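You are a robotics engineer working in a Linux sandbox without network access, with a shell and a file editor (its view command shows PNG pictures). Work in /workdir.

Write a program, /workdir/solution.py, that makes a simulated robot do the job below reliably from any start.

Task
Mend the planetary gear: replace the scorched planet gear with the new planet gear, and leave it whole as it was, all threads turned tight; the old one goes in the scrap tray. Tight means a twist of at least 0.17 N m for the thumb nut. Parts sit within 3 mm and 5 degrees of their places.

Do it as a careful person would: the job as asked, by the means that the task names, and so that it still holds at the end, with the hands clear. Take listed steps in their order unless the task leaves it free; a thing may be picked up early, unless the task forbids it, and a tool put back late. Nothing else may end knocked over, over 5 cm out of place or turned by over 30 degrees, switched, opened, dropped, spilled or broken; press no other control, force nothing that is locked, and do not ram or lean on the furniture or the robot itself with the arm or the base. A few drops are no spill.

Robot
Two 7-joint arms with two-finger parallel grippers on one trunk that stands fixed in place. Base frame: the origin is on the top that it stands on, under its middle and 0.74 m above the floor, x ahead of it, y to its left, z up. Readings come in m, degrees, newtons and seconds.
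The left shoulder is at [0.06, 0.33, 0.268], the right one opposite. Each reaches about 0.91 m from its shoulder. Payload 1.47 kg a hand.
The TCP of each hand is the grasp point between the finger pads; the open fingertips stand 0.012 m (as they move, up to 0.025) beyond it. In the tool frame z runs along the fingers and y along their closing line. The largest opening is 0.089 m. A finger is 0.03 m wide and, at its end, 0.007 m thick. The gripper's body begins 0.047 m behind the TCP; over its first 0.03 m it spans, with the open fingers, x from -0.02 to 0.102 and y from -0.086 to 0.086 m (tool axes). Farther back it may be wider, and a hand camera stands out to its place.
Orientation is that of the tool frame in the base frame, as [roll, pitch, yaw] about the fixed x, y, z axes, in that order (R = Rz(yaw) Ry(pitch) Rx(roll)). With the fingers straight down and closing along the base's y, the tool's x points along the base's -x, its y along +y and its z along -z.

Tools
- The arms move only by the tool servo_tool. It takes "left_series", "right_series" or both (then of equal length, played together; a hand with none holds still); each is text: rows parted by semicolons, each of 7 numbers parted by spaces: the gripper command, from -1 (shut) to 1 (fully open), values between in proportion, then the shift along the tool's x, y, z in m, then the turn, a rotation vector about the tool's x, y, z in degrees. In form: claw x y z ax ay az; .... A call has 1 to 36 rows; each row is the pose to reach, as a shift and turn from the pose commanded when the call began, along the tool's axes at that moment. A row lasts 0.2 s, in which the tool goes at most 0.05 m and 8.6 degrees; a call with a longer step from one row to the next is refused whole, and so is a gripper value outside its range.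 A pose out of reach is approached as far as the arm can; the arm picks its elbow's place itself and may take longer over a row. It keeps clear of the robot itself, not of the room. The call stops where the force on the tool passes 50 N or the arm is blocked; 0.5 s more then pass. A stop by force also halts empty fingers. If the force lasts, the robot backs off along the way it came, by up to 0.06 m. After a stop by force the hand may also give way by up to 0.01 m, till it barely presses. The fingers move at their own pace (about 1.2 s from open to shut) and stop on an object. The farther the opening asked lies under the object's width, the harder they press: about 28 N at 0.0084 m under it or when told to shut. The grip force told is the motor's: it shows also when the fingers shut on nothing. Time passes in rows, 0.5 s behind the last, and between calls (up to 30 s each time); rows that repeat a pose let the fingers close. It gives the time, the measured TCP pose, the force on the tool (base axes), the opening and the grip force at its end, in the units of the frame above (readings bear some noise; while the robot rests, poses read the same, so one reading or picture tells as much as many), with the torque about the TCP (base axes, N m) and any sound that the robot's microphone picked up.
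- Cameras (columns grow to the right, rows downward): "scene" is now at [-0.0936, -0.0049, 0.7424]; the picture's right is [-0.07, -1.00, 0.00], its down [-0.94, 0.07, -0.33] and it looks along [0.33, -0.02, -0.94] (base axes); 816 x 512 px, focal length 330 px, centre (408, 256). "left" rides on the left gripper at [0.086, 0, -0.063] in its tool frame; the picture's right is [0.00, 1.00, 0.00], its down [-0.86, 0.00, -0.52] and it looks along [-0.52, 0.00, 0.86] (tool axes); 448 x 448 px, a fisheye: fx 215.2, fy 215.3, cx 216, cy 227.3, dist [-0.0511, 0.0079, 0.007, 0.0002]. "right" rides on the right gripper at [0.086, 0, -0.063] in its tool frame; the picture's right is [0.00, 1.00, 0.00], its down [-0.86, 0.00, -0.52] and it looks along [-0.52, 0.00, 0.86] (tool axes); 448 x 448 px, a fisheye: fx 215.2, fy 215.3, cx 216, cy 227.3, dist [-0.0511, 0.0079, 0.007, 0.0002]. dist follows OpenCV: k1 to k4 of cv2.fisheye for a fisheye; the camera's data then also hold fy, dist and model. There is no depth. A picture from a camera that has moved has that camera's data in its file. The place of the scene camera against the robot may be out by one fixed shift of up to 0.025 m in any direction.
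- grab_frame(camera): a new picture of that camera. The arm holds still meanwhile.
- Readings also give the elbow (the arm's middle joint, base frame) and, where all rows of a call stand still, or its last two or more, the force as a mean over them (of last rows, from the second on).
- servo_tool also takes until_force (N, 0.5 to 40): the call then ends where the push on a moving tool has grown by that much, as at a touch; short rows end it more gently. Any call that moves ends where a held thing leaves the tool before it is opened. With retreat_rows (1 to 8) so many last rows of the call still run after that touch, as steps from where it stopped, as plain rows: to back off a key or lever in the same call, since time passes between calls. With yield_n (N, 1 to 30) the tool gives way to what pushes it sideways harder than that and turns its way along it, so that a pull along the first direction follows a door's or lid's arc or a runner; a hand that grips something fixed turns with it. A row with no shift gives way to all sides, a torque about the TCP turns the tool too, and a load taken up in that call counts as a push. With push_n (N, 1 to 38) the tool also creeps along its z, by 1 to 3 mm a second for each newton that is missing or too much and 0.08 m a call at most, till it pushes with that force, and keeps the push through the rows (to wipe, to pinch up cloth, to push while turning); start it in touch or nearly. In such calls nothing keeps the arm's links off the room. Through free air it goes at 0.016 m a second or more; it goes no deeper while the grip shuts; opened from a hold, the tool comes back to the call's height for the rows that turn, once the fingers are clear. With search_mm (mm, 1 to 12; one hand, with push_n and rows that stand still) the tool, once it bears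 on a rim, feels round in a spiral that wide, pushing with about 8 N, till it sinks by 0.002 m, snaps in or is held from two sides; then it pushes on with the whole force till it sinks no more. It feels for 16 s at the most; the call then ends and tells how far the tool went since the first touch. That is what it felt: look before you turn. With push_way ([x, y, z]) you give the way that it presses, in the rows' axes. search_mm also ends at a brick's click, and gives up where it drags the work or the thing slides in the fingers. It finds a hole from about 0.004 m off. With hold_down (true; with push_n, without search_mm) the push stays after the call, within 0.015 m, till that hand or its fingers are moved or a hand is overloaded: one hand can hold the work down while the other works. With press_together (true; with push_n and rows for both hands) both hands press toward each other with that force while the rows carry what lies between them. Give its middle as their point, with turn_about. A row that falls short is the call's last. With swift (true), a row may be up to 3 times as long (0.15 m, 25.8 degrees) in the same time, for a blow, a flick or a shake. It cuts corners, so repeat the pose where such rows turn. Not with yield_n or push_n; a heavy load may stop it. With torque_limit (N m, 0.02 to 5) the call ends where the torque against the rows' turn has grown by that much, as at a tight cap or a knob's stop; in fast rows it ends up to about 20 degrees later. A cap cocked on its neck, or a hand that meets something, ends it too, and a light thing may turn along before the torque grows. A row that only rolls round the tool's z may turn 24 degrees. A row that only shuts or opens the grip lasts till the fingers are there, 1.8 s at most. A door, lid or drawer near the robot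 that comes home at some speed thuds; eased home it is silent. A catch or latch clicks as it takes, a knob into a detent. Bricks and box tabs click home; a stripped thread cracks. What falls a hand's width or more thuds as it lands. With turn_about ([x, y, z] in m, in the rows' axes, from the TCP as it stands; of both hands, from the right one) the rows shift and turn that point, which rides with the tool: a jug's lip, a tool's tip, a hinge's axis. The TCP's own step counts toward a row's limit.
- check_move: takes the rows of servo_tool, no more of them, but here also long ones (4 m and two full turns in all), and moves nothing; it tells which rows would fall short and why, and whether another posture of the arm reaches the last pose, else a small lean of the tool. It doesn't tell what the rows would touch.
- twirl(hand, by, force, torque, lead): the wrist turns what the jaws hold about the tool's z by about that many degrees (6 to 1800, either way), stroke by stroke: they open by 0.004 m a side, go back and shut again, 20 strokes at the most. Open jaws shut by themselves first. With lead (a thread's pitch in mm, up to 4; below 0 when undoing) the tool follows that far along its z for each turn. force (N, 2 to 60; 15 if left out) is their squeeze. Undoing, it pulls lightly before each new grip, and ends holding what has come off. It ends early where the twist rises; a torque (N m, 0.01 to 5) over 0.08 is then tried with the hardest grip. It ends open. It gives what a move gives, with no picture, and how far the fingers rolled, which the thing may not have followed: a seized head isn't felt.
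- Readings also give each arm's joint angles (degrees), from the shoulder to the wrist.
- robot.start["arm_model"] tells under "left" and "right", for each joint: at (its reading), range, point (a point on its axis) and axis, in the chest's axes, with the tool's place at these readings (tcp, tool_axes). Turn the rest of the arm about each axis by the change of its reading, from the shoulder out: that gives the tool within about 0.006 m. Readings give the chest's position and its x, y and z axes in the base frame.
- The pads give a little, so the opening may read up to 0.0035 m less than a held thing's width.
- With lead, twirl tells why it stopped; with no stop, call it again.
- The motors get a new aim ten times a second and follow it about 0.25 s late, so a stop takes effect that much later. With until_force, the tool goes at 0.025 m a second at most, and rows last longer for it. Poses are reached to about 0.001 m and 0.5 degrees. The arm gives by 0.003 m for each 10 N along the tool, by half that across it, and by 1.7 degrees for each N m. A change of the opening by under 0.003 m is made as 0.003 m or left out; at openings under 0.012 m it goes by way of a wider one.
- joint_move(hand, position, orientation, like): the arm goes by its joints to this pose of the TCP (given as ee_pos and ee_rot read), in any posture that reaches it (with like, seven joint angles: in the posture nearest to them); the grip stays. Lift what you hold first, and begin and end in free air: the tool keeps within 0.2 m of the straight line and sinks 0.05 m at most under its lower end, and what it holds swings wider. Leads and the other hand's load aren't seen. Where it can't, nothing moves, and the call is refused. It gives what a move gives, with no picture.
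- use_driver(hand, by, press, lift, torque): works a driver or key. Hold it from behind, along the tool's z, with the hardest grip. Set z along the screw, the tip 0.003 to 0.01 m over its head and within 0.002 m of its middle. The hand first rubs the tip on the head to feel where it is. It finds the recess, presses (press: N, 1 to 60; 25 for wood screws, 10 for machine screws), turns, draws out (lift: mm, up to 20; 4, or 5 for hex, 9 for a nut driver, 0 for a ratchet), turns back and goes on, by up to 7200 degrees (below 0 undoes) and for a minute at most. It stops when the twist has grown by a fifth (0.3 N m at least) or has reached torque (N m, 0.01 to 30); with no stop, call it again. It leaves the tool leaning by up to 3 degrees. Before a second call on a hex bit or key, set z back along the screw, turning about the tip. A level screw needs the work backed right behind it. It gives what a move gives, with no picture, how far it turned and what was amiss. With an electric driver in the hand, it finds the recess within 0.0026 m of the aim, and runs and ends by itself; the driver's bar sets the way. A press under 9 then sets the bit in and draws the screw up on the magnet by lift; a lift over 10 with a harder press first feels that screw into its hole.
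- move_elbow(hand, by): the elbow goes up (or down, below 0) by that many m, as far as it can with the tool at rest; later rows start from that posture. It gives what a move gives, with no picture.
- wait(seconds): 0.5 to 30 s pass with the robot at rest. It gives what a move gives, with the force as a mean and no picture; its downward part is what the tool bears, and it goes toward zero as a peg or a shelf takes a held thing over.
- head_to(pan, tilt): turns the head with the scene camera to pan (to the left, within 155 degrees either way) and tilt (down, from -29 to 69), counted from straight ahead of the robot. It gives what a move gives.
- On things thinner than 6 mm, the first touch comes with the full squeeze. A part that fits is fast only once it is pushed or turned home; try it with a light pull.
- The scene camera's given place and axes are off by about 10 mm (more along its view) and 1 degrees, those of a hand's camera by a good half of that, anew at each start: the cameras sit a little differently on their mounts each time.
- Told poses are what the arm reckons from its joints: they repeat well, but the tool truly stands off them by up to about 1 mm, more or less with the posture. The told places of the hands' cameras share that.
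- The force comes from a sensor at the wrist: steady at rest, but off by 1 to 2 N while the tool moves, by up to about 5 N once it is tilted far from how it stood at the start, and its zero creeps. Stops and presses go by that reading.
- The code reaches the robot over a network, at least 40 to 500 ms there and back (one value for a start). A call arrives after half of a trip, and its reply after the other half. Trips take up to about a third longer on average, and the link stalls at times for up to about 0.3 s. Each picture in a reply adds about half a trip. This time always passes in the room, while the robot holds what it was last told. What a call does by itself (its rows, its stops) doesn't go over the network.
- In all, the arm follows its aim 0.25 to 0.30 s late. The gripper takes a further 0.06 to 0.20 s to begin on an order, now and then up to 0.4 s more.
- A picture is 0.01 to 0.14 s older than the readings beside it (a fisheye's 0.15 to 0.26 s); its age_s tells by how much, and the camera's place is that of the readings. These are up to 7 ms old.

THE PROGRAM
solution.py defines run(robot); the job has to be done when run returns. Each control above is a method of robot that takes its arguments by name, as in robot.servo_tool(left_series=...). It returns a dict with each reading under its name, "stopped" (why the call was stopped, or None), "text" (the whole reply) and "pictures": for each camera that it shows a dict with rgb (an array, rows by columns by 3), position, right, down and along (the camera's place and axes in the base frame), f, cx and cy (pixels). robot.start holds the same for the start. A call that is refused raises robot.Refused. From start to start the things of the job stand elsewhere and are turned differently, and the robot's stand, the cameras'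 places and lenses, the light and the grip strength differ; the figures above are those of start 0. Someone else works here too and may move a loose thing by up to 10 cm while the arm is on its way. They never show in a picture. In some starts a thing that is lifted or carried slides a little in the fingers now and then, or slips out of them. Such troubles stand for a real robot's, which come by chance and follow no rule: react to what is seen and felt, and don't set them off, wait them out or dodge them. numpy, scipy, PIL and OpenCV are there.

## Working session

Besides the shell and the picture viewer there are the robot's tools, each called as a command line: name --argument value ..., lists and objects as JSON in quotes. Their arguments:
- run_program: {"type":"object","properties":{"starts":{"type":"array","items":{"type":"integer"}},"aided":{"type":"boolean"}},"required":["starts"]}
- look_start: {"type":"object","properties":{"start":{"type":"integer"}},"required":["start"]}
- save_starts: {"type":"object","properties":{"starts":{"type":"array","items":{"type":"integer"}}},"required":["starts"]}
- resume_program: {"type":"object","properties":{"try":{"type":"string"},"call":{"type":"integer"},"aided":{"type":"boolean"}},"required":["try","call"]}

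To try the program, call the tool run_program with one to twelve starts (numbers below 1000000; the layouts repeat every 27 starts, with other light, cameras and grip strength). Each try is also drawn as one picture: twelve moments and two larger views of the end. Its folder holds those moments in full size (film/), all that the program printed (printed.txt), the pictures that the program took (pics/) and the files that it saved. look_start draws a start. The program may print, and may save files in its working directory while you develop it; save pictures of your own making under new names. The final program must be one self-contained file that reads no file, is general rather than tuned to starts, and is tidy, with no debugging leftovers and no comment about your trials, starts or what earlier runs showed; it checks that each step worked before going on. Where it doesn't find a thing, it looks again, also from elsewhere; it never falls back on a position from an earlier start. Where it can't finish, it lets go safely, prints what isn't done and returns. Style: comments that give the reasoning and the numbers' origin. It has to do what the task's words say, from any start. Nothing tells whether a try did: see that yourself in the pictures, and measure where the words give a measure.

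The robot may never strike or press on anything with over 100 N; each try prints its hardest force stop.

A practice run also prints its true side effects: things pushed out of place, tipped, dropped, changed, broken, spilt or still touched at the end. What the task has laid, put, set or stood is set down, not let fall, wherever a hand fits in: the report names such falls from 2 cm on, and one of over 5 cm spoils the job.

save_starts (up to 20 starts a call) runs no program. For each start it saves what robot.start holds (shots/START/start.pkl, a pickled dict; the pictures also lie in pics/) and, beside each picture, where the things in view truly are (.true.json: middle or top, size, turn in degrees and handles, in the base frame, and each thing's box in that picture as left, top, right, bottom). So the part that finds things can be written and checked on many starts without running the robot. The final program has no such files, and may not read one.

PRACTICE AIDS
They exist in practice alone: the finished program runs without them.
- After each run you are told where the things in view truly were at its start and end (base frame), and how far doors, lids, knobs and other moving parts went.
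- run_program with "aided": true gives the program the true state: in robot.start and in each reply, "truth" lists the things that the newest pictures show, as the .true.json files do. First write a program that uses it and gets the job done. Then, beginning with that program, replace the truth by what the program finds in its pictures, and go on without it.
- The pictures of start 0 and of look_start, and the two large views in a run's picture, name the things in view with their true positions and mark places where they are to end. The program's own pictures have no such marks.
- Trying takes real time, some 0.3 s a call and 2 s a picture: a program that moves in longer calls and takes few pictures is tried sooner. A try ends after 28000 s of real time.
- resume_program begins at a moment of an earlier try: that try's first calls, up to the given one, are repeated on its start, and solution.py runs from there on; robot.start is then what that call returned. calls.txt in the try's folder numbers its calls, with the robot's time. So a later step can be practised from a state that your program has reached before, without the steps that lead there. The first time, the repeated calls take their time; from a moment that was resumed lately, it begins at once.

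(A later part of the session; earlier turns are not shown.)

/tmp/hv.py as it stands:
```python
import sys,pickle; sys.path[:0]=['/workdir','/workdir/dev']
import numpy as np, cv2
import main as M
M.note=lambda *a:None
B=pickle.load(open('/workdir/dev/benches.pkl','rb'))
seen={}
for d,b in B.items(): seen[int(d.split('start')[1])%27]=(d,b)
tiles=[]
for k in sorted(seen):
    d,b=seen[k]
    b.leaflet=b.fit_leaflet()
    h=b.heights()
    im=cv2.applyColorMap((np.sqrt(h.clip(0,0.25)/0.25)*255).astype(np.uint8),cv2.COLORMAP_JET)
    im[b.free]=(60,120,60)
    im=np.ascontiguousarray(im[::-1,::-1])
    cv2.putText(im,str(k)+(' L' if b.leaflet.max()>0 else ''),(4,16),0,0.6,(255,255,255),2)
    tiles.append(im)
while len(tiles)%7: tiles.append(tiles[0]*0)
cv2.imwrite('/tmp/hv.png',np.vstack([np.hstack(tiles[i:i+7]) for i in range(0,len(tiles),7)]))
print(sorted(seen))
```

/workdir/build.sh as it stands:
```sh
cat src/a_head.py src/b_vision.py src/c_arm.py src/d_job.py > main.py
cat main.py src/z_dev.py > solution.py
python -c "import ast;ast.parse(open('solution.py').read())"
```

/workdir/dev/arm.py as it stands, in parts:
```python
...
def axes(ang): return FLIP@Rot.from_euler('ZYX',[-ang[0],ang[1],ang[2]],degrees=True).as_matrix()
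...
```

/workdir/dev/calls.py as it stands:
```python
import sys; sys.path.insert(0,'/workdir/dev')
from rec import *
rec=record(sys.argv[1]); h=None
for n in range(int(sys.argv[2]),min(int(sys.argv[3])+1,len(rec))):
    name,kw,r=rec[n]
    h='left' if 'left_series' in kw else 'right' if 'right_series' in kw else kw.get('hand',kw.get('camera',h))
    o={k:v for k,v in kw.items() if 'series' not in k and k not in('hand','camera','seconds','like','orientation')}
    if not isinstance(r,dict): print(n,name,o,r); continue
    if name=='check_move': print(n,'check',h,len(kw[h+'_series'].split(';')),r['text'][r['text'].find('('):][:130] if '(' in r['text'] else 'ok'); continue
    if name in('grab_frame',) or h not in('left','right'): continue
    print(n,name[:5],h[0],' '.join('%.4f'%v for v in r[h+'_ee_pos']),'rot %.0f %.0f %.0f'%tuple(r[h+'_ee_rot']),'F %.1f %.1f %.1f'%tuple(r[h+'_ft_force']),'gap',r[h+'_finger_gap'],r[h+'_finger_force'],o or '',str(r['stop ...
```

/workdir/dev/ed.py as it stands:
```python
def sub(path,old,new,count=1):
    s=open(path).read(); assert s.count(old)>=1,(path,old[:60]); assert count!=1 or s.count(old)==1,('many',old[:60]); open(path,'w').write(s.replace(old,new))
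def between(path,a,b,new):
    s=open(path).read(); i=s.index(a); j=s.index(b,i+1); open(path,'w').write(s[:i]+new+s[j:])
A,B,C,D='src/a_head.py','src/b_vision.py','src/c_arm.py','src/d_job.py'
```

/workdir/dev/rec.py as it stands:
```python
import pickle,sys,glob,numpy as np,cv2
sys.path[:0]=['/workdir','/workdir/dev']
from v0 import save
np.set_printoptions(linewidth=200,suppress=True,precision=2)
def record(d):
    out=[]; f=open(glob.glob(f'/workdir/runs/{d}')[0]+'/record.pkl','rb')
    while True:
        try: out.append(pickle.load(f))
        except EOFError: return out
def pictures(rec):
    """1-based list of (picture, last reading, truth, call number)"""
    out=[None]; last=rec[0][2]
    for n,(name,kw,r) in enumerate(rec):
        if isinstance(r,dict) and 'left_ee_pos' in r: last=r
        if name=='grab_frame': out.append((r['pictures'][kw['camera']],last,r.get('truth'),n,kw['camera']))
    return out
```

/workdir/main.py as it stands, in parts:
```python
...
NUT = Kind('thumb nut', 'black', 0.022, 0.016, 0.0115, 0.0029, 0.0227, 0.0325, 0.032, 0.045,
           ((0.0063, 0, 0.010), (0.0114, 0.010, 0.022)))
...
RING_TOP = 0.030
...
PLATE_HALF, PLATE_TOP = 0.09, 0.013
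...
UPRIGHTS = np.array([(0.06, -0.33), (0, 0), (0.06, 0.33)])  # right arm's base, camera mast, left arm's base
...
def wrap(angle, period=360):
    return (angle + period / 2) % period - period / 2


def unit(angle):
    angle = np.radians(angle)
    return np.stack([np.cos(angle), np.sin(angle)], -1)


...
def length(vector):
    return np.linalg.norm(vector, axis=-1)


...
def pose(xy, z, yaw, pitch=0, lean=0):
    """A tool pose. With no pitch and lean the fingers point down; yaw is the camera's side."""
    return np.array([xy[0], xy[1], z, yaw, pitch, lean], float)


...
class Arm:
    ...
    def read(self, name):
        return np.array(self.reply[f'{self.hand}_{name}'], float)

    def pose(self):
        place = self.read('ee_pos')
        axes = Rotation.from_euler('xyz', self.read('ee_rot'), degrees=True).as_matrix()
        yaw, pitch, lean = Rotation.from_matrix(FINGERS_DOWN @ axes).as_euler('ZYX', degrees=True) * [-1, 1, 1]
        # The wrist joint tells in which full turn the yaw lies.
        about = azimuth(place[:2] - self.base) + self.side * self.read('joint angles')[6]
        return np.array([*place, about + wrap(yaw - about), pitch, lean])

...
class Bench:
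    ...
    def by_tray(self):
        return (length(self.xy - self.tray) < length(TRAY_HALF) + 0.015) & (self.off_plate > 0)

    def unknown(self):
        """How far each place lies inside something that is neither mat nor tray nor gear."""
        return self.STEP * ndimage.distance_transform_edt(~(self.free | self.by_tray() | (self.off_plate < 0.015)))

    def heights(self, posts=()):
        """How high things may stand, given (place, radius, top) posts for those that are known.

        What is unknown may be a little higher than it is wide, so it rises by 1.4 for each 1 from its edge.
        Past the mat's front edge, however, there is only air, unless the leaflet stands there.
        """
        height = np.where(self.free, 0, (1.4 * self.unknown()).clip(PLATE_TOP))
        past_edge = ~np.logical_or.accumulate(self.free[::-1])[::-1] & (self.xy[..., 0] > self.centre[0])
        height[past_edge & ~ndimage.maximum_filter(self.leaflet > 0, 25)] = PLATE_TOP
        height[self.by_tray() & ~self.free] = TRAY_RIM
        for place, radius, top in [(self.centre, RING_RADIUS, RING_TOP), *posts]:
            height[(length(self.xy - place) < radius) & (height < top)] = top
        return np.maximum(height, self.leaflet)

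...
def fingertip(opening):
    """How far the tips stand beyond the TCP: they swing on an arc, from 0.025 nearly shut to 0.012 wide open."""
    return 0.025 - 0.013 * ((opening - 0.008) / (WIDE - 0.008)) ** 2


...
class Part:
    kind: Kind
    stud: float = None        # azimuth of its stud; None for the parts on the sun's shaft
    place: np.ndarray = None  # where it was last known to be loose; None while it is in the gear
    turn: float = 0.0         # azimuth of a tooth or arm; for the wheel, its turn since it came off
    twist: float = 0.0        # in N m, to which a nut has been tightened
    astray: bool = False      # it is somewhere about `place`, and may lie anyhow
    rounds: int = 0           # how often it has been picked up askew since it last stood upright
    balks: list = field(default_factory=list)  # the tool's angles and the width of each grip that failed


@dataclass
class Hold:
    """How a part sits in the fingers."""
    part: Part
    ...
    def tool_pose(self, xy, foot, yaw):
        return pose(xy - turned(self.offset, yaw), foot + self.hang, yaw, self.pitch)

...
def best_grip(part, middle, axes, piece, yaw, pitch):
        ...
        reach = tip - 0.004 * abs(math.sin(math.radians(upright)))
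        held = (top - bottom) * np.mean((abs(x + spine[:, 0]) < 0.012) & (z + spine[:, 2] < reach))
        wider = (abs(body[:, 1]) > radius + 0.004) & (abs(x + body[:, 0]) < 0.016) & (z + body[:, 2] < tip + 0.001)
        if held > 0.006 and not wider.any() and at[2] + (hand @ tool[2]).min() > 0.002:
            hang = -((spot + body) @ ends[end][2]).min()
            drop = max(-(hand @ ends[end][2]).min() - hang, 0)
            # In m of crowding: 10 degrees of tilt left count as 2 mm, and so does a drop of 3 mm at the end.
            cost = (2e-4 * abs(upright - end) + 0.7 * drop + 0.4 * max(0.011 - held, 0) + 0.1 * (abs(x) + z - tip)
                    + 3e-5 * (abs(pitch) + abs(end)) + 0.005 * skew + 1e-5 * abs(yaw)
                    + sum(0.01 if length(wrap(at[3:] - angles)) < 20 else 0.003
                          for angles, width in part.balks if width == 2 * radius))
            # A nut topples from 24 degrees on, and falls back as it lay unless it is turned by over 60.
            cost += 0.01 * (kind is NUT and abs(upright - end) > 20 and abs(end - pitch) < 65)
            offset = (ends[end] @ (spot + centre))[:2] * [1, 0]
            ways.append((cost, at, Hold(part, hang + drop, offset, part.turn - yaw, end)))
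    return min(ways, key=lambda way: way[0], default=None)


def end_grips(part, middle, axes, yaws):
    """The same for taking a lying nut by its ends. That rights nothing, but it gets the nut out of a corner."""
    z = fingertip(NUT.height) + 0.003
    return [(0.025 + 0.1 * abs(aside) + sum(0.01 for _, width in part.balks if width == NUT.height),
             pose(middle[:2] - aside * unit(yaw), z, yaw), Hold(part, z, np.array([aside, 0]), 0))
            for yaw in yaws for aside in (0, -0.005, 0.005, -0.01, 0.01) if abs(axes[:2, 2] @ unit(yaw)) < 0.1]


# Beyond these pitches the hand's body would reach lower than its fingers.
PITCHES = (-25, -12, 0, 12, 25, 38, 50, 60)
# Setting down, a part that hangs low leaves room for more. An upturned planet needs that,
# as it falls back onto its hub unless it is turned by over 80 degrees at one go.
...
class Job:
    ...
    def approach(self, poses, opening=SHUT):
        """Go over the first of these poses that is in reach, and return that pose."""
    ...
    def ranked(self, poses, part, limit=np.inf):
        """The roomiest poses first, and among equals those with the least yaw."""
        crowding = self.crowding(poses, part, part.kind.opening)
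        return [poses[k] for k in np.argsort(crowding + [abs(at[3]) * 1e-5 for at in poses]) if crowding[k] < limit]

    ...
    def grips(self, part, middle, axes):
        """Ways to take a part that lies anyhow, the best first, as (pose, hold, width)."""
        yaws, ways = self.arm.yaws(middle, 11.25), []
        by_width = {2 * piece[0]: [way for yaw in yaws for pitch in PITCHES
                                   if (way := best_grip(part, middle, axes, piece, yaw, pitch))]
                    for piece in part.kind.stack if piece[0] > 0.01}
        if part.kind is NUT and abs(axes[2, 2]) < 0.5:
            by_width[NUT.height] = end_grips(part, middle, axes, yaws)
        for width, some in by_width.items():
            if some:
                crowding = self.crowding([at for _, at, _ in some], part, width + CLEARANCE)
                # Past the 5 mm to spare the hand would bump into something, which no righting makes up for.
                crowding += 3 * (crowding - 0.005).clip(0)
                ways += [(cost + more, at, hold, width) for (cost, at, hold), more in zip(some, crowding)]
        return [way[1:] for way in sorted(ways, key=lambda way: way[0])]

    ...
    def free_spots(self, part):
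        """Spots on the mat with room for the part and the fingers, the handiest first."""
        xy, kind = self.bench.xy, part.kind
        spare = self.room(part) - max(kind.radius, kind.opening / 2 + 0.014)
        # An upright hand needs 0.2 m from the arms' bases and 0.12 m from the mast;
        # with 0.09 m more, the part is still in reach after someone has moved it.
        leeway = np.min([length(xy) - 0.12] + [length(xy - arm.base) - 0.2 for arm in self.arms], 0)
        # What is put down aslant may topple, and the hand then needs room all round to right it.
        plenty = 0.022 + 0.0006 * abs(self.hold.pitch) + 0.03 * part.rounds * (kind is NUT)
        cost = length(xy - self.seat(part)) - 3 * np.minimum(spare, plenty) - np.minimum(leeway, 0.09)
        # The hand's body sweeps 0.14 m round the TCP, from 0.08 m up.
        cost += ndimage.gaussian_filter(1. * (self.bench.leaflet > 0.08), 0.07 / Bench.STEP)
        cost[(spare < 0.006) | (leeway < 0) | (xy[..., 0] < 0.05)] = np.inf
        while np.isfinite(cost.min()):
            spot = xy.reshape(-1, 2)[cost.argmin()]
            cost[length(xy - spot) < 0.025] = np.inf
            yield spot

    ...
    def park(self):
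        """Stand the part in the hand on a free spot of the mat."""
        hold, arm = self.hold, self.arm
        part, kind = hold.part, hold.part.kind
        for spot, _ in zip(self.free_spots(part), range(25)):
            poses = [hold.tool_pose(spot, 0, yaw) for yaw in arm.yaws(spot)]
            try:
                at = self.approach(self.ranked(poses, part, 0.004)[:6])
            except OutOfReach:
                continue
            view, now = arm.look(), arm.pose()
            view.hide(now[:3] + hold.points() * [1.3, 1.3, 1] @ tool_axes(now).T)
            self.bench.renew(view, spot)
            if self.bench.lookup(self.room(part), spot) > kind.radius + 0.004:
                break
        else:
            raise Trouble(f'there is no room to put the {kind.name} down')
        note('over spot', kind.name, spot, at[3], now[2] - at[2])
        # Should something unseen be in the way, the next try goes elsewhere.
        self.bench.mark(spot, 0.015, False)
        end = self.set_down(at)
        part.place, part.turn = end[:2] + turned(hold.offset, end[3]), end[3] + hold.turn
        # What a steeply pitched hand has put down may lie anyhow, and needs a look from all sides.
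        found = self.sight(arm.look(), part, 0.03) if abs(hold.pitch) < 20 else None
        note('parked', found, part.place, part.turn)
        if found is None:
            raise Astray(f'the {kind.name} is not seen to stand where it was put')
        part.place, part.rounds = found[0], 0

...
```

```bash
cd /workdir && grep -v "margin\|ratio\|TRUE\|lying" runs/048_start3/log.txt | tail -22 | cut -c1-220; echo; grep -v "margin\|ratio\|TRUE\|lying" runs/048_start9/log.txt | tail -90 | cut -c1-150
```

```text
1155s c690 p108 parked None [0.2848 0.1048] -101.1500
1155s c690 p108 MISHAP thumb nut Astray('the thumb nut is not seen to stand where it was put')
1175s c705 p111 FALLEN thumb nut [0.2858 0.1048 0.0110] [0.0000 0.0000 1.0]
1180s c707 p111 grip [0.2858 0.1048 0.0306 0.0000 0.0000 0.0000] 0.0306 [0.0000 0.0000] 0.0000 0.0228
1194s c715 p112 over spot thumb nut [0.2847 0.1055] 0.0000 0.0394
1199s c717 p112 set down thumb nut -0.0002 True
1203s c721 p113 parked ([0.2854 0.1055], 0.0000) [0.2849 0.1050] -101.1500
1203s c721 p113 RIGHTED 205.0000 (([0.2850 0.1050 0.0110], 0))
1221s c734 p116 picked thumb nut expected [-0.0003 -0.0000] seen [-0.0002 0.0006]
1228s c737 p116 TOSS thumb nut [0.2047 -0.1385 0.0450 3.4 45.4 0.0000]
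1240s c741 p116 EDGE [0.2050 -0.1396 0.1249 3.6 45.1 -0.50]
1260s c756 p119 FALLEN thumb nut [0.2047 -0.1375 0.0110] [0.71 0.55 0.4384]
1264s c758 p119 grip [0.2083 -0.1348 0.0308 45.0 0.0000 0.0000] 0.0255 [0.0149 0.0000] 60.0000 0.0228
1281s c767 p120 over spot thumb nut [0.2847 0.1055] -22.5000 0.0421
1286s c769 p120 MISHAP thumb nut Astray('the fingers are empty')
1287s c770 p120 SOUND (heard: thud)
1568s c984 p162 STOPPED servo_tool stopped in row 14 (left hand): the arm was blocked (forearm on something outside); the commanded pose is now the measured one
1568s c984 p162 MISHAP thumb nut Trouble('stopped in row 14 (left hand): the arm was blocked (forearm on something outside); the commanded pose is now the measured one')
1863s c1203 p204 STOPPED servo_tool stopped in row 14 (left hand): the arm was blocked (forearm on something outside); the commanded pose is now the measured one
1863s c1203 p204 MISHAP thumb nut Trouble('stopped in row 14 (left hand): the arm was blocked (forearm on something outside); the commanded pose is now the measured one')
2173s c1671 p246 FAILED Lost('the thumb nut is nowhere to be seen')
2239s c1674 p246 END

1809s c1370 p162 EDGE [0.3993 0.3370 0.1782 202.5 -12.4 -0.1000]
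1811s c1372 p162 EDGE [0.4047 0.3253 0.2138 202.7 -12.4 -0.1000]
1814s c1374 p162 EDGE [0.4101 0.3141 0.2409 202.7 -12.5 -0.2000]
1816s c1376 p162 EDGE [0.4146 0.3025 0.2668 202.7 -12.6 -0.3000]
1818s c1378 p162 EDGE [0.4192 0.2905 0.2888 202.7 -12.7 -0.4000]
1820s c1380 p162 EDGE [0.4228 0.2789 0.3097 202.7 -12.7 -0.4000]
1823s c1382 p162 EDGE [0.4273 0.2665 0.3305 202.6 -12.9 -0.5000]
1848s c1404 p165 FALLEN thumb nut [0.4102 0.3552 0.0110] [0.91 0.4059 0.0000]
1855s c1437 p165 grip [0.4060 0.3513 0.0303 33.8 50.0 0.0000] 0.0295 [0.0090 0.0000] 60.0000 0.0228
1872s c1449 p166 over spot thumb nut [0.3431 0.3429] 45.0000 0.0406
1878s c1451 p166 set down thumb nut -0.0016 True
1880s c1453 p166 parked None [0.3426 0.3431] 910.8500
1880s c1453 p166 MISHAP thumb nut Astray('the thumb nut is not seen to stand where it was put')
1886s c1457 p166 EDGE [0.3355 0.3337 0.1518 45.0 1.7 0.1000]
1888s c1459 p166 EDGE [0.3424 0.3218 0.1919 45.0 1.9 0.2000]
1891s c1461 p166 EDGE [0.3487 0.3091 0.2225 44.9 1.9 0.2000]
1893s c1463 p166 EDGE [0.3549 0.2959 0.2510 44.9 2.0 0.4000]
1896s c1465 p166 EDGE [0.3615 0.2830 0.2755 44.8 2.1 0.2000]
1898s c1467 p166 EDGE [0.3670 0.2691 0.2986 44.8 2.2 0.3000]
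1901s c1469 p166 EDGE [0.3718 0.2567 0.3166 44.8 2.2 0.3000]
1904s c1471 p166 EDGE [0.3761 0.2433 0.3349 44.8 2.2 0.2000]
1922s c1492 p169 FALLEN thumb nut [0.3456 0.3451 0.0110] [0.73 0.68 0.0000]
1926s c1502 p169 grip [0.3523 0.3515 0.0298 45.0 12.0 0.0000] 0.0318 [0.0079 0.0000] 60.0000 0.0228
1942s c1514 p170 over spot thumb nut [0.3431 0.3429] 45.0000 0.0419
1948s c1516 p170 set down thumb nut 0.0002 True
1950s c1518 p170 parked None [0.3430 0.3432] 910.8500
1950s c1518 p170 MISHAP thumb nut Astray('the thumb nut is not seen to stand where it was put')
1956s c1522 p170 EDGE [0.3357 0.3354 0.1418 45.0 1.7 0.2000]
1958s c1524 p170 EDGE [0.3428 0.3232 0.1901 45.0 2.0 0.3000]
1960s c1526 p170 EDGE [0.3494 0.3095 0.2239 44.9 2.1 0.4000]
1963s c1528 p170 EDGE [0.3546 0.2961 0.2521 44.9 2.0 0.3000]
1965s c1530 p170 EDGE [0.3596 0.2839 0.2760 45.0 2.1 0.50]
1967s c1532 p170 EDGE [0.3659 0.2695 0.2993 44.9 2.2 0.4000]
1969s c1534 p170 EDGE [0.3709 0.2567 0.3181 44.9 2.2 0.4000]
1971s c1536 p170 EDGE [0.3762 0.2434 0.3369 44.9 2.3 0.50]
1989s c1557 p173 FALLEN thumb nut [0.3510 0.3502 0.0110] [0.73 0.68 0.0000]
1993s c1567 p173 grip [0.3576 0.3565 0.0298 45.0 12.0 0.0000] 0.0318 [0.0079 0.0000] 60.0000 0.0228
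2009s c1579 p174 over spot thumb nut [0.3431 0.3429] 45.0000 0.0418
2014s c1581 p174 set down thumb nut 0.0013 True
2017s c1583 p174 parked None [0.3431 0.3433] 911.1500
2017s c1583 p174 MISHAP thumb nut Astray('the thumb nut is not seen to stand where it was put')
2022s c1587 p174 EDGE [0.3369 0.3338 0.1422 45.0 1.5 0.0000]
2024s c1589 p174 EDGE [0.3443 0.3209 0.1897 45.1 1.8 0.3000]
2027s c1591 p174 EDGE [0.3501 0.3078 0.2236 45.1 1.8 0.4000]
2029s c1593 p174 EDGE [0.3559 0.2946 0.2520 45.1 1.8 0.4000]
2031s c1595 p174 EDGE [0.3620 0.2810 0.2742 45.1 1.8 0.4000]
2034s c1597 p174 EDGE [0.3679 0.2664 0.2988 44.6 1.9 0.60]
2036s c1599 p174 EDGE [0.3725 0.2532 0.3223 44.6 2.1 0.70]
2038s c1601 p174 EDGE [0.3777 0.2402 0.3397 44.7 2.3 0.4000]
2056s c1622 p177 FALLEN thumb nut [0.3501 0.3493 0.0110] [0.67 0.74 0.0000]
2060s c1630 p177 grip [0.3564 0.3560 0.0298 45.0 12.0 0.0000] 0.0318 [0.0079 -0.0000] 60.0000 0.0228
2076s c1642 p178 over spot thumb nut [0.3431 0.3429] 45.0000 0.0421
2082s c1644 p178 set down thumb nut 0.0010 True
2084s c1646 p178 parked None [0.3431 0.3432] 911.2500
2084s c1646 p178 MISHAP thumb nut Astray('the thumb nut is not seen to stand where it was put')
2090s c1650 p178 EDGE [0.3356 0.3347 0.1520 45.1 2.0 0.1000]
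2092s c1652 p178 EDGE [0.3425 0.3230 0.1914 45.1 2.2 0.2000]
2094s c1654 p178 EDGE [0.3496 0.3110 0.2203 45.1 2.2 0.2000]
2097s c1656 p178 EDGE [0.3563 0.2977 0.2495 45.1 2.4 0.2000]
2099s c1658 p178 EDGE [0.3622 0.2850 0.2744 45.1 2.5 0.2000]
2101s c1660 p178 EDGE [0.3672 0.2711 0.2968 45.1 2.5 0.3000]
2103s c1662 p178 EDGE [0.3722 0.2581 0.3159 45.1 2.5 0.2000]
2106s c1664 p178 EDGE [0.3770 0.2439 0.3355 45.1 2.5 0.2000]
2123s c1685 p181 FALLEN thumb nut [0.3501 0.3492 0.0110] [0.67 0.74 0.0000]
2127s c1693 p181 grip [0.3564 0.3558 0.0298 45.0 12.0 0.0000] 0.0318 [0.0079 -0.0000] 60.0000 0.0228
2144s c1705 p182 over spot thumb nut [0.3431 0.3429] 45.0000 0.0414
2151s c1707 p182 set down thumb nut 0.0010 True
2153s c1709 p182 parked None [0.3433 0.3429] 911.3500
2153s c1709 p182 MISHAP thumb nut Astray('the thumb nut is not seen to stand where it was put')
2159s c1713 p182 EDGE [0.3365 0.3351 0.1523 44.9 2.2 0.1000]
2161s c1715 p182 EDGE [0.3431 0.3225 0.1922 44.9 2.2 0.2000]
2164s c1717 p182 EDGE [0.3500 0.3098 0.2238 44.9 2.3 0.2000]
2166s c1719 p182 EDGE [0.3561 0.2974 0.2527 44.8 2.5 0.3000]
2168s c1721 p182 EDGE [0.3625 0.2840 0.2757 44.8 2.5 0.3000]
2171s c1723 p182 EDGE [0.3676 0.2704 0.2987 44.8 2.5 0.3000]
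2173s c1725 p182 EDGE [0.3728 0.2573 0.3181 44.8 2.5 0.3000]
2175s c1727 p182 EDGE [0.3775 0.2437 0.3374 44.8 2.6 0.3000]
2200s c1743 p185 FALLEN thumb nut [0.3543 0.3459 0.0110] [0.73 0.68 0.0000]
2209s c1746 p185 grip [0.3677 0.3590 0.0282 -135.0 60.0 0.0000] 0.0300 [-0.0172 -0.0000] -30.0000 0.0228
2226s c1755 p186 over spot thumb nut [0.3431 0.3429] 0.0000 0.0419
2231s c1757 p186 set down thumb nut -0.0003 True
2233s c1759 p186 parked None [0.3430 0.3430] 1046.4500
2233s c1759 p186 MISHAP thumb nut Astray('the thumb nut is not seen to stand where it was put')
2249s c1774 p189 FALLEN thumb nut [0.3430 0.3420 0.0110] [0.0000 0.0000 1.0]
2254s c1776 p189 grip [0.3430 0.3420 0.0306 0.0000 0.0000 0.0000] 0.0306 [0.0000 0.0000] 0.0000 0.0228
2267s c1784 p190 over spot thumb nut [0.3431 0.3429] 0.0000 0.0402
2271s c1786 p190 set down thumb nut 0.0001 True
2274s c1790 p191 parked ([0.3424 0.3429], 0.0000) [0.3434 0.3429] 1046.5500
2274s c1790 p191 RIGHTED 861.1000 (([0.3430 0.3430 0.0110], 0))
2283s c1793 p191 END
```

```bash
cd /workdir && grep -v "ratio\|lying\|EDGE\|margin [a-fh-z]" runs/048_start9/log.txt | sed -n 14,80p | cut -c1-150; grep -n -B3 -A3 "fingers are empty" runs/048_start1/log.txt runs/048_start3/log.txt | cut -c1-200; python dev/calls.py 048_start3 762 771
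```

```text
 206s c122 p21 picked thumb nut expected [0.0001 -0.0000] seen [-0.0004 0.0001]
 215s c126 p21 TOSS thumb nut [0.2591 -0.0171 0.0450 94.0 45.7 0.0000]
 255s c157 p27 TRUE (([0.2660 -0.0640 0.0110], 90))
 255s c157 p27 FALLEN thumb nut [0.2661 -0.0641 0.0110] [0.95 0.3247 0.0000]
 261s c159 p27 grip [0.2661 -0.0641 0.0276 -67.5 0.0000 0.0000] 0.0276 [0.0000 0.0000] 0.0000 0.0220
 267s c161 p27 MISHAP thumb nut Trouble('the hand met something on its way down')
 281s c176 p30 TRUE (([0.2660 -0.0640 0.0110], 90))
 281s c176 p30 FALLEN thumb nut [0.2661 -0.0641 0.0110] [0.95 0.3247 0.0000]
 287s c178 p30 grip [0.2661 -0.0641 0.0276 -67.5 0.0000 0.0000] 0.0276 [0.0000 0.0000] 0.0000 0.0220
 293s c180 p30 MISHAP thumb nut Trouble('the hand met something on its way down')
 308s c195 p33 TRUE (([0.2660 -0.0640 0.0110], 90))
 308s c195 p33 FALLEN thumb nut [0.2661 -0.0641 0.0110] [0.95 0.3247 0.0000]
 313s c197 p33 grip [0.2661 -0.0641 0.0276 -67.5 0.0000 0.0000] 0.0276 [0.0000 0.0000] 0.0000 0.0220
 321s c200 p33 margin gap 0.1000 thumb nut @retrieve
 329s c205 p34 over spot thumb nut [0.1071 -0.0971] 67.5000 0.0399
 333s c207 p34 set down thumb nut 0.0001 True
 336s c211 p35 parked None [0.1069 -0.0974] 67.6000
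 336s c211 p35 MISHAP thumb nut Astray('the thumb nut is not seen to stand where it was put')
 355s c226 p38 TRUE (([0.1060 -0.0980 0.0110], 90))
 355s c226 p38 FALLEN thumb nut [0.1069 -0.0984 0.0110] [-0.94 0.3334 0.0000]
 364s c229 p38 grip [0.0982 -0.0951 0.0311 -202.5 -12.0 0.0000] 0.0275 [0.0163 -0.0000] 60.0000 0.0228
 372s c232 p38 margin gap -0.7000 thumb nut @retrieve
 381s c238 p39 over spot thumb nut [0.2511 -0.2691] -45.0000 0.0423
 386s c240 p39 set down thumb nut 0.0095 True
 388s c242 p39 parked None [0.2508 -0.2692] 225.5000
 388s c242 p39 MISHAP thumb nut Astray('the thumb nut is not seen to stand where it was put')
 420s c266 p42 TRUE (([0.2460 -0.2650 0.0110], 0))
 420s c266 p42 FALLEN thumb nut [0.2468 -0.2652 0.0110] [0.0000 0.0000 1.0]
 424s c268 p42 grip [0.2468 -0.2652 0.0306 0.0000 0.0000 0.0000] 0.0306 [0.0000 0.0000] 0.0000 0.0228
 431s c271 p42 margin gap 0.0000 thumb nut @retrieve
 436s c276 p43 over spot thumb nut [0.2751 -0.2451] 0.0000 0.0400
 441s c278 p43 set down thumb nut -0.0001 True
 444s c282 p44 parked ([0.2742 -0.2451], 0.0000) [0.2754 -0.2454] 225.4000
 444s c282 p44 RIGHTED 220.9000 (([0.2740 -0.2450 0.0110], 0))
 458s c293 p46 margin gap 0.1000 thumb nut @pick_up
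 460s c295 p47 picked thumb nut expected [0.0001 -0.0000] seen [-0.0004 0.0001]
 467s c300 p47 TOSS thumb nut [0.2631 -0.0291 0.0450 84.3 44.2 0.0000]
 491s c318 p50 TRUE (([0.2620 -0.0180 0.0100], 64))
 491s c318 p50 FALLEN thumb nut [0.2611 -0.0181 0.0110] [-0.0737 -0.90 0.4384]
 495s c320 p50 grip [0.2661 -0.0181 0.0276 0.0000 0.0000 0.0000] 0.0276 [-0.0050 0.0000] 0.0000 0.0220
 502s c323 p50 margin gap 5.6000 thumb nut @retrieve
 502s c323 p50 MISHAP thumb nut Trouble('the fingers did not close on the thumb nut')
 519s c338 p53 TRUE (([0.2620 -0.0170 0.0100], 64))
 519s c338 p53 FALLEN thumb nut [0.2611 -0.0171 0.0110] [-0.0737 -0.90 0.4384]
 523s c340 p53 grip [0.2711 -0.0171 0.0276 0.0000 0.0000 0.0000] 0.0276 [-0.0100 0.0000] 0.0000 0.0220
 530s c343 p53 margin gap 5.6000 thumb nut @retrieve
 530s c343 p53 MISHAP thumb nut Trouble('the fingers did not close on the thumb nut')
 546s c358 p56 TRUE (([0.2620 -0.0160 0.0100], 64))
 546s c358 p56 FALLEN thumb nut [0.2611 -0.0161 0.0110] [-0.0737 -0.90 0.4384]
 553s c361 p56 grip [0.2607 -0.0293 0.0318 -90.0 -25.0 0.0000] 0.0324 [0.0129 0.0000] 38.9237 0.0228
 558s c363 p56 MISHAP thumb nut Trouble('the hand met something on its way down')
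 574s c378 p59 TRUE (([0.2620 -0.0160 0.0100], 64))
 574s c378 p59 FALLEN thumb nut [0.2611 -0.0161 0.0110] [-0.0921 -0.89 0.4384]
 578s c380 p59 grip [0.2711 -0.0161 0.0276 0.0000 0.0000 0.0000] 0.0276 [-0.0100 0.0000] 0.0000 0.0220
 585s c383 p59 margin gap 5.6000 thumb nut @retrieve
 585s c383 p59 MISHAP thumb nut Trouble('the fingers did not close on the thumb nut')
 601s c398 p62 TRUE (([0.2620 -0.0150 0.0100], 64))
 601s c398 p62 FALLEN thumb nut [0.2611 -0.0151 0.0110] [-0.0737 -0.90 0.4384]
 604s c400 p62 grip [0.2607 -0.0241 0.0320 90.0 38.0 0.0000] 0.0287 [-0.0149 -0.0000] -25.9237 0.0228
 609s c402 p62 MISHAP thumb nut Trouble('the hand met something on its way down')
 630s c418 p65 TRUE (([0.2620 -0.0150 0.0100], 64))
 630s c418 p65 FALLEN thumb nut [0.2611 -0.0151 0.0110] [-0.0737 -0.90 0.4384]
 633s c420 p65 grip [0.2584 -0.0315 0.0316 78.8 12.0 0.0000] 0.0387 [-0.0070 0.0000] -42.0000 0.0228
 638s c422 p65 MISHAP thumb nut Trouble('the hand met something on its way down')
 706s c484 p79 TRUE (([0.2620 -0.0150 0.0100], 64))
 706s c484 p79 FALLEN thumb nut [0.2611 -0.0151 0.0110] [-0.0737 -0.90 0.4384]
 710s c486 p79 grip [0.2711 -0.0151 0.0276 0.0000 0.0000 0.0000] 0.0276 [-0.0100 0.0000] 0.0000 0.0220
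runs/048_start1/log.txt-360-1130s c783 p109 grip [0.2978 0.1584 0.0311 90.0 -12.0 0.0000] 0.0274 [0.0163 0.0000] 60.0000 0.0228
runs/048_start1/log.txt-361-1138s c786 p109 margin gap -0.4000 thumb nut @retrieve
runs/048_start1/log.txt-362-1146s c794 p109 STOPPED servo_tool stopped in row 20 (right hand): the held thing left the tool; the commanded pose is now the measured one
runs/048_start1/log.txt:363:1146s c794 p109 MISHAP thumb nut Astray('the fingers are empty')
runs/048_start1/log.txt-364-1163s c809 p112 ratio True 1.4025 1.0000 -1.0000
runs/048_start1/log.txt-365-1163s c809 p112 lying thumb nut [0.1728 -0.1073 0.0110] [0.0000 0.0000 -1.0] 1.7093 0.7136
runs/048_start1/log.txt-366-1180s c822 p115 ratio True 1.3754 1.0000 -1.0000
--
runs/048_start3/log.txt-377-1264s c758 p119 grip [0.2083 -0.1348 0.0308 45.0 0.0000 0.0000] 0.0255 [0.0149 0.0000] 60.0000 0.0228
runs/048_start3/log.txt-378-1273s c762 p119 margin gap -1.6000 thumb nut @retrieve
runs/048_start3/log.txt-379-1281s c767 p120 over spot thumb nut [0.2847 0.1055] -22.5000 0.0421
runs/048_start3/log.txt:380:1286s c769 p120 MISHAP thumb nut Astray('the fingers are empty')
runs/048_start3/log.txt-381-1287s c770 p120 SOUND (heard: thud)
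runs/048_start3/log.txt-382-1398s c848 p138 margin bore 0.0033 thumb nut @lie_in
runs/048_start3/log.txt-383-1398s c848 p138 margin bore 0.2821 thumb nut @lie_in
762 servo l 0.2085 -0.1361 0.0415 rot 180 0 45 F 0.5 0.2 4.6 gap 0.0212 27.7  
763 servo l 0.2089 -0.1353 0.0612 rot -180 -0 45 F 0.3 0.0 -0.8 gap 0.0208 28.0 {'until_force': 10} 
764 check left 20 ok
765 servo l 0.2706 0.1111 0.0781 rot -180 -60 -23 F 0.5 1.2 -2.2 gap 0.0204 28.2  
766 wait l 0.2708 0.1108 0.0783 rot -180 -60 -23 F 0.5 1.2 -2.1 gap 0.0204 28.1  
768 servo l 0.2711 0.1107 0.0688 rot -180 -60 -23 F 0.6 1.2 -2.0 gap 0.0204 27.4 {'until_force': 5} 
769 servo l 0.2711 0.1115 0.0490 rot -180 -60 -23 F 0.6 1.2 -2.0 gap 0.0 21.7 {'until_force': 2} in row 10 (left hand): the held thing left the tool; the comma
770 servo l 0.2711 0.1112 0.0491 rot -180 -60 -23 F 0.7 1.1 -1.9 gap 0.032 0.0  
771 servo l 0.2711 0.1121 0.1247 rot -180 -60 -23 F 0.4 1.0 -1.7 gap 0.032 0.0  
```

```bash
cd /workdir && cat > /tmp/gs.py <<'EOF'
import glob,re
rows=[]
for p in sorted(glob.glob('runs/04[4-9]*/log.txt'))+sorted(glob.glob('runs/03*/log.txt')):
    L=open(p).read().split('\n'); cur=None; z=None
    for l in L:
        if 'FALLEN thumb nut' in l: z=float(re.findall(r'-?\d+\.\d+',l)[-1]); cur=None
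        elif 'FALLEN' in l: z=None; cur=None
        elif ' grip [' in l and z is not None:
            n=[float(x) for x in re.findall(r'-?\d+\.\d+',l)]
            cur=dict(run=p.split('/')[1],z=z,pitch=n[4],end=n[-2],off=n[7],gap=None,out='?')
        elif cur and 'margin gap' in l and cur['gap'] is None: cur['gap']=float(l.split('gap')[1].split()[0])
        elif cur and ('set down' in l or 'MISHAP' in l):
            cur['out']='ok' if 'set down' in l else l.split('(')[1][:28]
            if cur['gap'] is not None and abs(cur['z'])<0.9 or cur['gap'] is not None and cur['z']<0: rows.append(cur)
            cur=None
import collections
for r in rows:
    if r['out']!='ok' or r['gap']<-0.9: print(r)
print(len(rows), collections.Counter(round(r['gap']*2)/2 for r in rows))
c=collections.defaultdict(lambda:[0,0])
for r in rows: k=(r['z'],r['pitch'],round(r['end']),round(r['off'],3)); c[k][0]+=1; c[k][1]+='empty' in r['out']
for k in sorted(c): print(k,c[k])
EOF
python /tmp/gs.py
```

```text
{'run': '046_start10', 'z': 0.454, 'pitch': 38.0, 'end': -24.985, 'off': -0.0147, 'gap': -1.0, 'out': 'ok'}
{'run': '046_start10', 'z': -1.0, 'pitch': 12.0, 'end': -25.0, 'off': -0.0138, 'gap': -1.0, 'out': 'ok'}
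{'run': '046_start12', 'z': 0.454, 'pitch': 38.0, 'end': -24.9899, 'off': -0.0147, 'gap': -0.4, 'out': "'the arm fell short of its a"}
{'run': '046_start9', 'z': 0.0, 'pitch': 60.0, 'end': -30.0, 'off': -0.0172, 'gap': 0.4, 'out': "'the fingers are empty')"}
{'run': '046_start9', 'z': 0.454, 'pitch': -12.0, 'end': 50.9997, 'off': 0.0137, 'gap': -0.5, 'out': "'the fingers are empty')"}
{'run': '047_start1', 'z': 0.0, 'pitch': 50.0, 'end': -25.0, 'off': -0.0147, 'gap': -0.4, 'out': "'the fingers are empty')"}
{'run': '047_start10', 'z': 0.0, 'pitch': 50.0, 'end': -25.0, 'off': -0.0147, 'gap': -1.0, 'out': 'ok'}
{'run': '047_start10', 'z': 0.4384, 'pitch': -12.0, 'end': 51.9535, 'off': 0.0138, 'gap': -1.0, 'out': 'ok'}
{'run': '047_start10', 'z': 0.4384, 'pitch': 38.0, 'end': -25.7071, 'off': -0.0148, 'gap': -1.0, 'out': 'ok'}
{'run': '047_start10', 'z': 0.0, 'pitch': 60.0, 'end': -30.0, 'off': -0.0172, 'gap': -1.0, 'out': 'ok'}
{'run': '047_start12', 'z': 0.0, 'pitch': 12.0, 'end': 60.0, 'off': 0.0079, 'gap': -0.4, 'out': "'the fingers are empty')"}
{'run': '048_start1', 'z': 0.0, 'pitch': -12.0, 'end': 60.0, 'off': 0.0163, 'gap': -0.4, 'out': "'the fingers are empty')"}
{'run': '048_start12', 'z': 0.4384, 'pitch': 38.0, 'end': -25.9034, 'off': -0.0149, 'gap': 5.1, 'out': "'the fingers did not close o"}
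{'run': '048_start3', 'z': 0.4384, 'pitch': 0.0, 'end': 60.0, 'off': 0.0149, 'gap': -1.6, 'out': "'the fingers are empty')"}
{'run': '048_start9', 'z': 0.4384, 'pitch': 0.0, 'end': 0.0, 'off': -0.005, 'gap': 5.6, 'out': "'the fingers did not close o"}
{'run': '048_start9', 'z': 0.4384, 'pitch': 0.0, 'end': 0.0, 'off': -0.01, 'gap': 5.6, 'out': "'the fingers did not close o"}
{'run': '048_start9', 'z': 0.4384, 'pitch': 0.0, 'end': 0.0, 'off': -0.01, 'gap': 5.6, 'out': "'the fingers did not close o"}
{'run': '048_start9', 'z': 0.4384, 'pitch': 0.0, 'end': 0.0, 'off': -0.01, 'gap': 5.6, 'out': "'the fingers did not close o"}
184 Counter({-0.5: 107, 0.0: 39, -1.0: 19, 1.0: 4, 5.5: 4, 0.5: 3, 1.5: 3, 5.0: 2, 4.0: 2, -1.5: 1})
(-1.0, -12.0, 60, 0.019) [23, 0]
(-1.0, 12.0, -25, -0.014) [16, 0]
(0.0, -12.0, 60, 0.016) [16, 1]
(0.0, 0.0, -27, -0.004) [2, 0]
(0.0, 0.0, 0, -0.01) [2, 0]
(0.0, 0.0, 0, 0.0) [1, 0]
(0.0, 0.0, 27, 0.004) [4, 0]
(0.0, 0.0, 60, 0.013) [13, 0]
(0.0, 12.0, -42, -0.005) [2, 0]
(0.0, 12.0, 39, 0.0) [1, 0]
(0.0, 12.0, 60, 0.008) [30, 1]
(0.0, 50.0, -25, -0.015) [18, 1]
(0.0, 50.0, 60, 0.009) [2, 0]
(0.0, 60.0, -30, -0.017) [9, 1]
(0.4384, -25.0, 39, 0.013) [1, 0]
(0.4384, -12.0, 52, 0.014) [11, 0]
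(0.4384, 0.0, 0, -0.01) [3, 0]
(0.4384, 0.0, 0, -0.005) [1, 0]
(0.4384, 0.0, 60, 0.015) [9, 1]
(0.4384, 25.0, -39, -0.013) [3, 0]
(0.4384, 38.0, -26, -0.015) [4, 0]
(0.4384, 50.0, -14, -0.012) [2, 0]
(0.454, -12.0, 51, 0.014) [2, 1]
(0.454, 0.0, 60, 0.015) [3, 0]
(0.454, 38.0, -25, -0.015) [3, 0]
(0.454, 50.0, -13, -0.012) [2, 0]
(0.454, 60.0, -3, -0.009) [1, 0]
```

```bash
cd /workdir && cat > /tmp/e2.py <<'EOF'
import sys; sys.path.insert(0,'/workdir/dev')
from ed import *
between(C, '''        What is unknown may be a little higher''', '''        height[self.by_tray() & ~self.free]''', '''        What is unknown may be a little higher than it is wide, so it rises by 1.4 for each 1 from its edge.
        No loose thing is higher than the ring, though, and past the mat's front edge there is only air.
        """
        by_upright = length(self.xy[..., None, :] - UPRIGHTS).min(-1) < 0.12
        past_edge = ~np.logical_or.accumulate(self.free[::-1])[::-1] & (self.xy[..., 0] > self.centre[0])
        most = np.select([by_upright | ndimage.maximum_filter(self.leaflet > 0, 25), past_edge],
                         [np.inf, PLATE_TOP], RING_TOP)
        height = np.where(self.free, 0, (1.4 * self.unknown()).clip(PLATE_TOP, most))
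''')
sub(D, '''                    + 3e-5 * (abs(pitch) + abs(end)) + 0.005 * skew + 1e-5 * abs(yaw)
                    + sum(0.01 if length(wrap(at[3:] - angles)) < 20 else 0.003
                          for angles, width in part.balks if width == 2 * radius))
''', '''                    + 3e-5 * (abs(pitch) + abs(end)) + 0.005 * skew + 1e-5 * abs(yaw))
''')
between(D, '''    z = fingertip(NUT.height) + 0.003''', '''

# Beyond these pitches''', '''    z = fingertip(NUT.height) + 0.003
    return [(0.025 + 0.1 * abs(aside), pose(middle[:2] - aside * unit(yaw), z, yaw), Hold(part, z, aside * unit(0), 0))
            for yaw in yaws for aside in (0, -0.005, 0.005, -0.01, 0.01) if abs(axes[:2, 2] @ unit(yaw)) < 0.1]
''')
sub(D, '''    balks: list = field(default_factory=list)  # the tool's angles and the width of each grip that failed
''', '''    balks: list = field(default_factory=list)  # the tool's angles and the width of each grip that failed

    def balked(self, at, width):
        """A cost that steers away from the grips that have failed, and a little from all that are as wide."""
        return sum(0.01 if length(wrap(at[3:] - angles)) < 20 else 0.003 for angles, wide in self.balks if wide == width)
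''')
sub(D, '''            by_width[NUT.height] = end_grips(part, middle, axes, yaws)
''', '''            # Resting on both foot and head, it measures 0.0276 from end to end.
            by_width[0.0276 if axes[2, 2] > 0.2 else NUT.height] = end_grips(part, middle, axes, yaws)
''')
sub(D, '''                ways += [(cost + more, at, hold, width) for (cost, at, hold), more in zip(some, crowding)]
''', '''                ways += [(cost + more + part.balked(at, width), at, hold, width)
                         for (cost, at, hold), more in zip(some, crowding)]
''')
sub(D, "+ 0.03 * part.rounds * (kind is NUT)", "+ 0.03 * (kind is NUT and part.rounds > 0)")
sub(D, '''            poses = [hold.tool_pose(spot, 0, yaw) for yaw in arm.yaws(spot)]
            try:
                at = self.approach(self.ranked(poses, part, 0.004)[:6])
''', '''            poses = self.ranked([hold.tool_pose(spot, 0, yaw) for yaw in arm.yaws(spot)], part, 0.004)
            # What keeps falling back is laid another way round each time, which opens other grips on it.
            first = 3 * max(part.rounds - 2, 0) % max(len(poses), 1)
            try:
                at = self.approach((poses[first:] + poses[:first])[:6])
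''')
EOF
python /tmp/e2.py && sh build.sh && awk 'length>120' main.py && diff old/src_v10/d_job.py src/d_job.py; python /tmp/hv.py
```

```text
        return sum(0.01 if length(wrap(at[3:] - angles)) < 20 else 0.003 for angles, wide in self.balks if wide == width)
13a14,17
>     def balked(self, at, width):
>         """A cost that steers away from the grips that have failed, and a little from all that are as wide."""
>         return sum(0.01 if length(wrap(at[3:] - angles)) < 20 else 0.003 for angles, wide in self.balks if wide == width)
> 
66,68c70
<                     + 3e-5 * (abs(pitch) + abs(end)) + 0.005 * skew + 1e-5 * abs(yaw)
<                     + sum(0.01 if length(wrap(at[3:] - angles)) < 20 else 0.003
<                           for angles, width in part.balks if width == 2 * radius))
---
>                     + 3e-5 * (abs(pitch) + abs(end)) + 0.005 * skew + 1e-5 * abs(yaw))
79,80c81
<     return [(0.025 + 0.1 * abs(aside) + sum(0.01 for _, width in part.balks if width == NUT.height),
<              pose(middle[:2] - aside * unit(yaw), z, yaw), Hold(part, z, np.array([aside, 0]), 0))
---
>     return [(0.025 + 0.1 * abs(aside), pose(middle[:2] - aside * unit(yaw), z, yaw), Hold(part, z, aside * unit(0), 0))
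462c463,464
<             by_width[NUT.height] = end_grips(part, middle, axes, yaws)
---
>             # Resting on both foot and head, it measures 0.0276 from end to end.
>             by_width[0.0276 if axes[2, 2] > 0.2 else NUT.height] = end_grips(part, middle, axes, yaws)
468c470,471
<                 ways += [(cost + more, at, hold, width) for (cost, at, hold), more in zip(some, crowding)]
---
>                 ways += [(cost + more + part.balked(at, width), at, hold, width)
>                          for (cost, at, hold), more in zip(some, crowding)]
510c513
<         plenty = 0.022 + 0.0006 * abs(self.hold.pitch) + 0.03 * part.rounds * (kind is NUT)
---
>         plenty = 0.022 + 0.0006 * abs(self.hold.pitch) + 0.03 * (kind is NUT and part.rounds > 0)
539c542,544
<             poses = [hold.tool_pose(spot, 0, yaw) for yaw in arm.yaws(spot)]
---
>             poses = self.ranked([hold.tool_pose(spot, 0, yaw) for yaw in arm.yaws(spot)], part, 0.004)
>             # What keeps falling back is laid another way round each time, which opens other grips on it.
>             first = 3 * max(part.rounds - 2, 0) % max(len(poses), 1)
541c546
<                 at = self.approach(self.ranked(poses, part, 0.004)[:6])
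---
>                 at = self.approach((poses[first:] + poses[:first])[:6])
[0, 1, 2, 3, 4, 5, 6, 7, 8, 9, 10, 11, 12, 13, 14, 15, 16, 17, 18, 19, 20, 21, 22, 23, 24]
```

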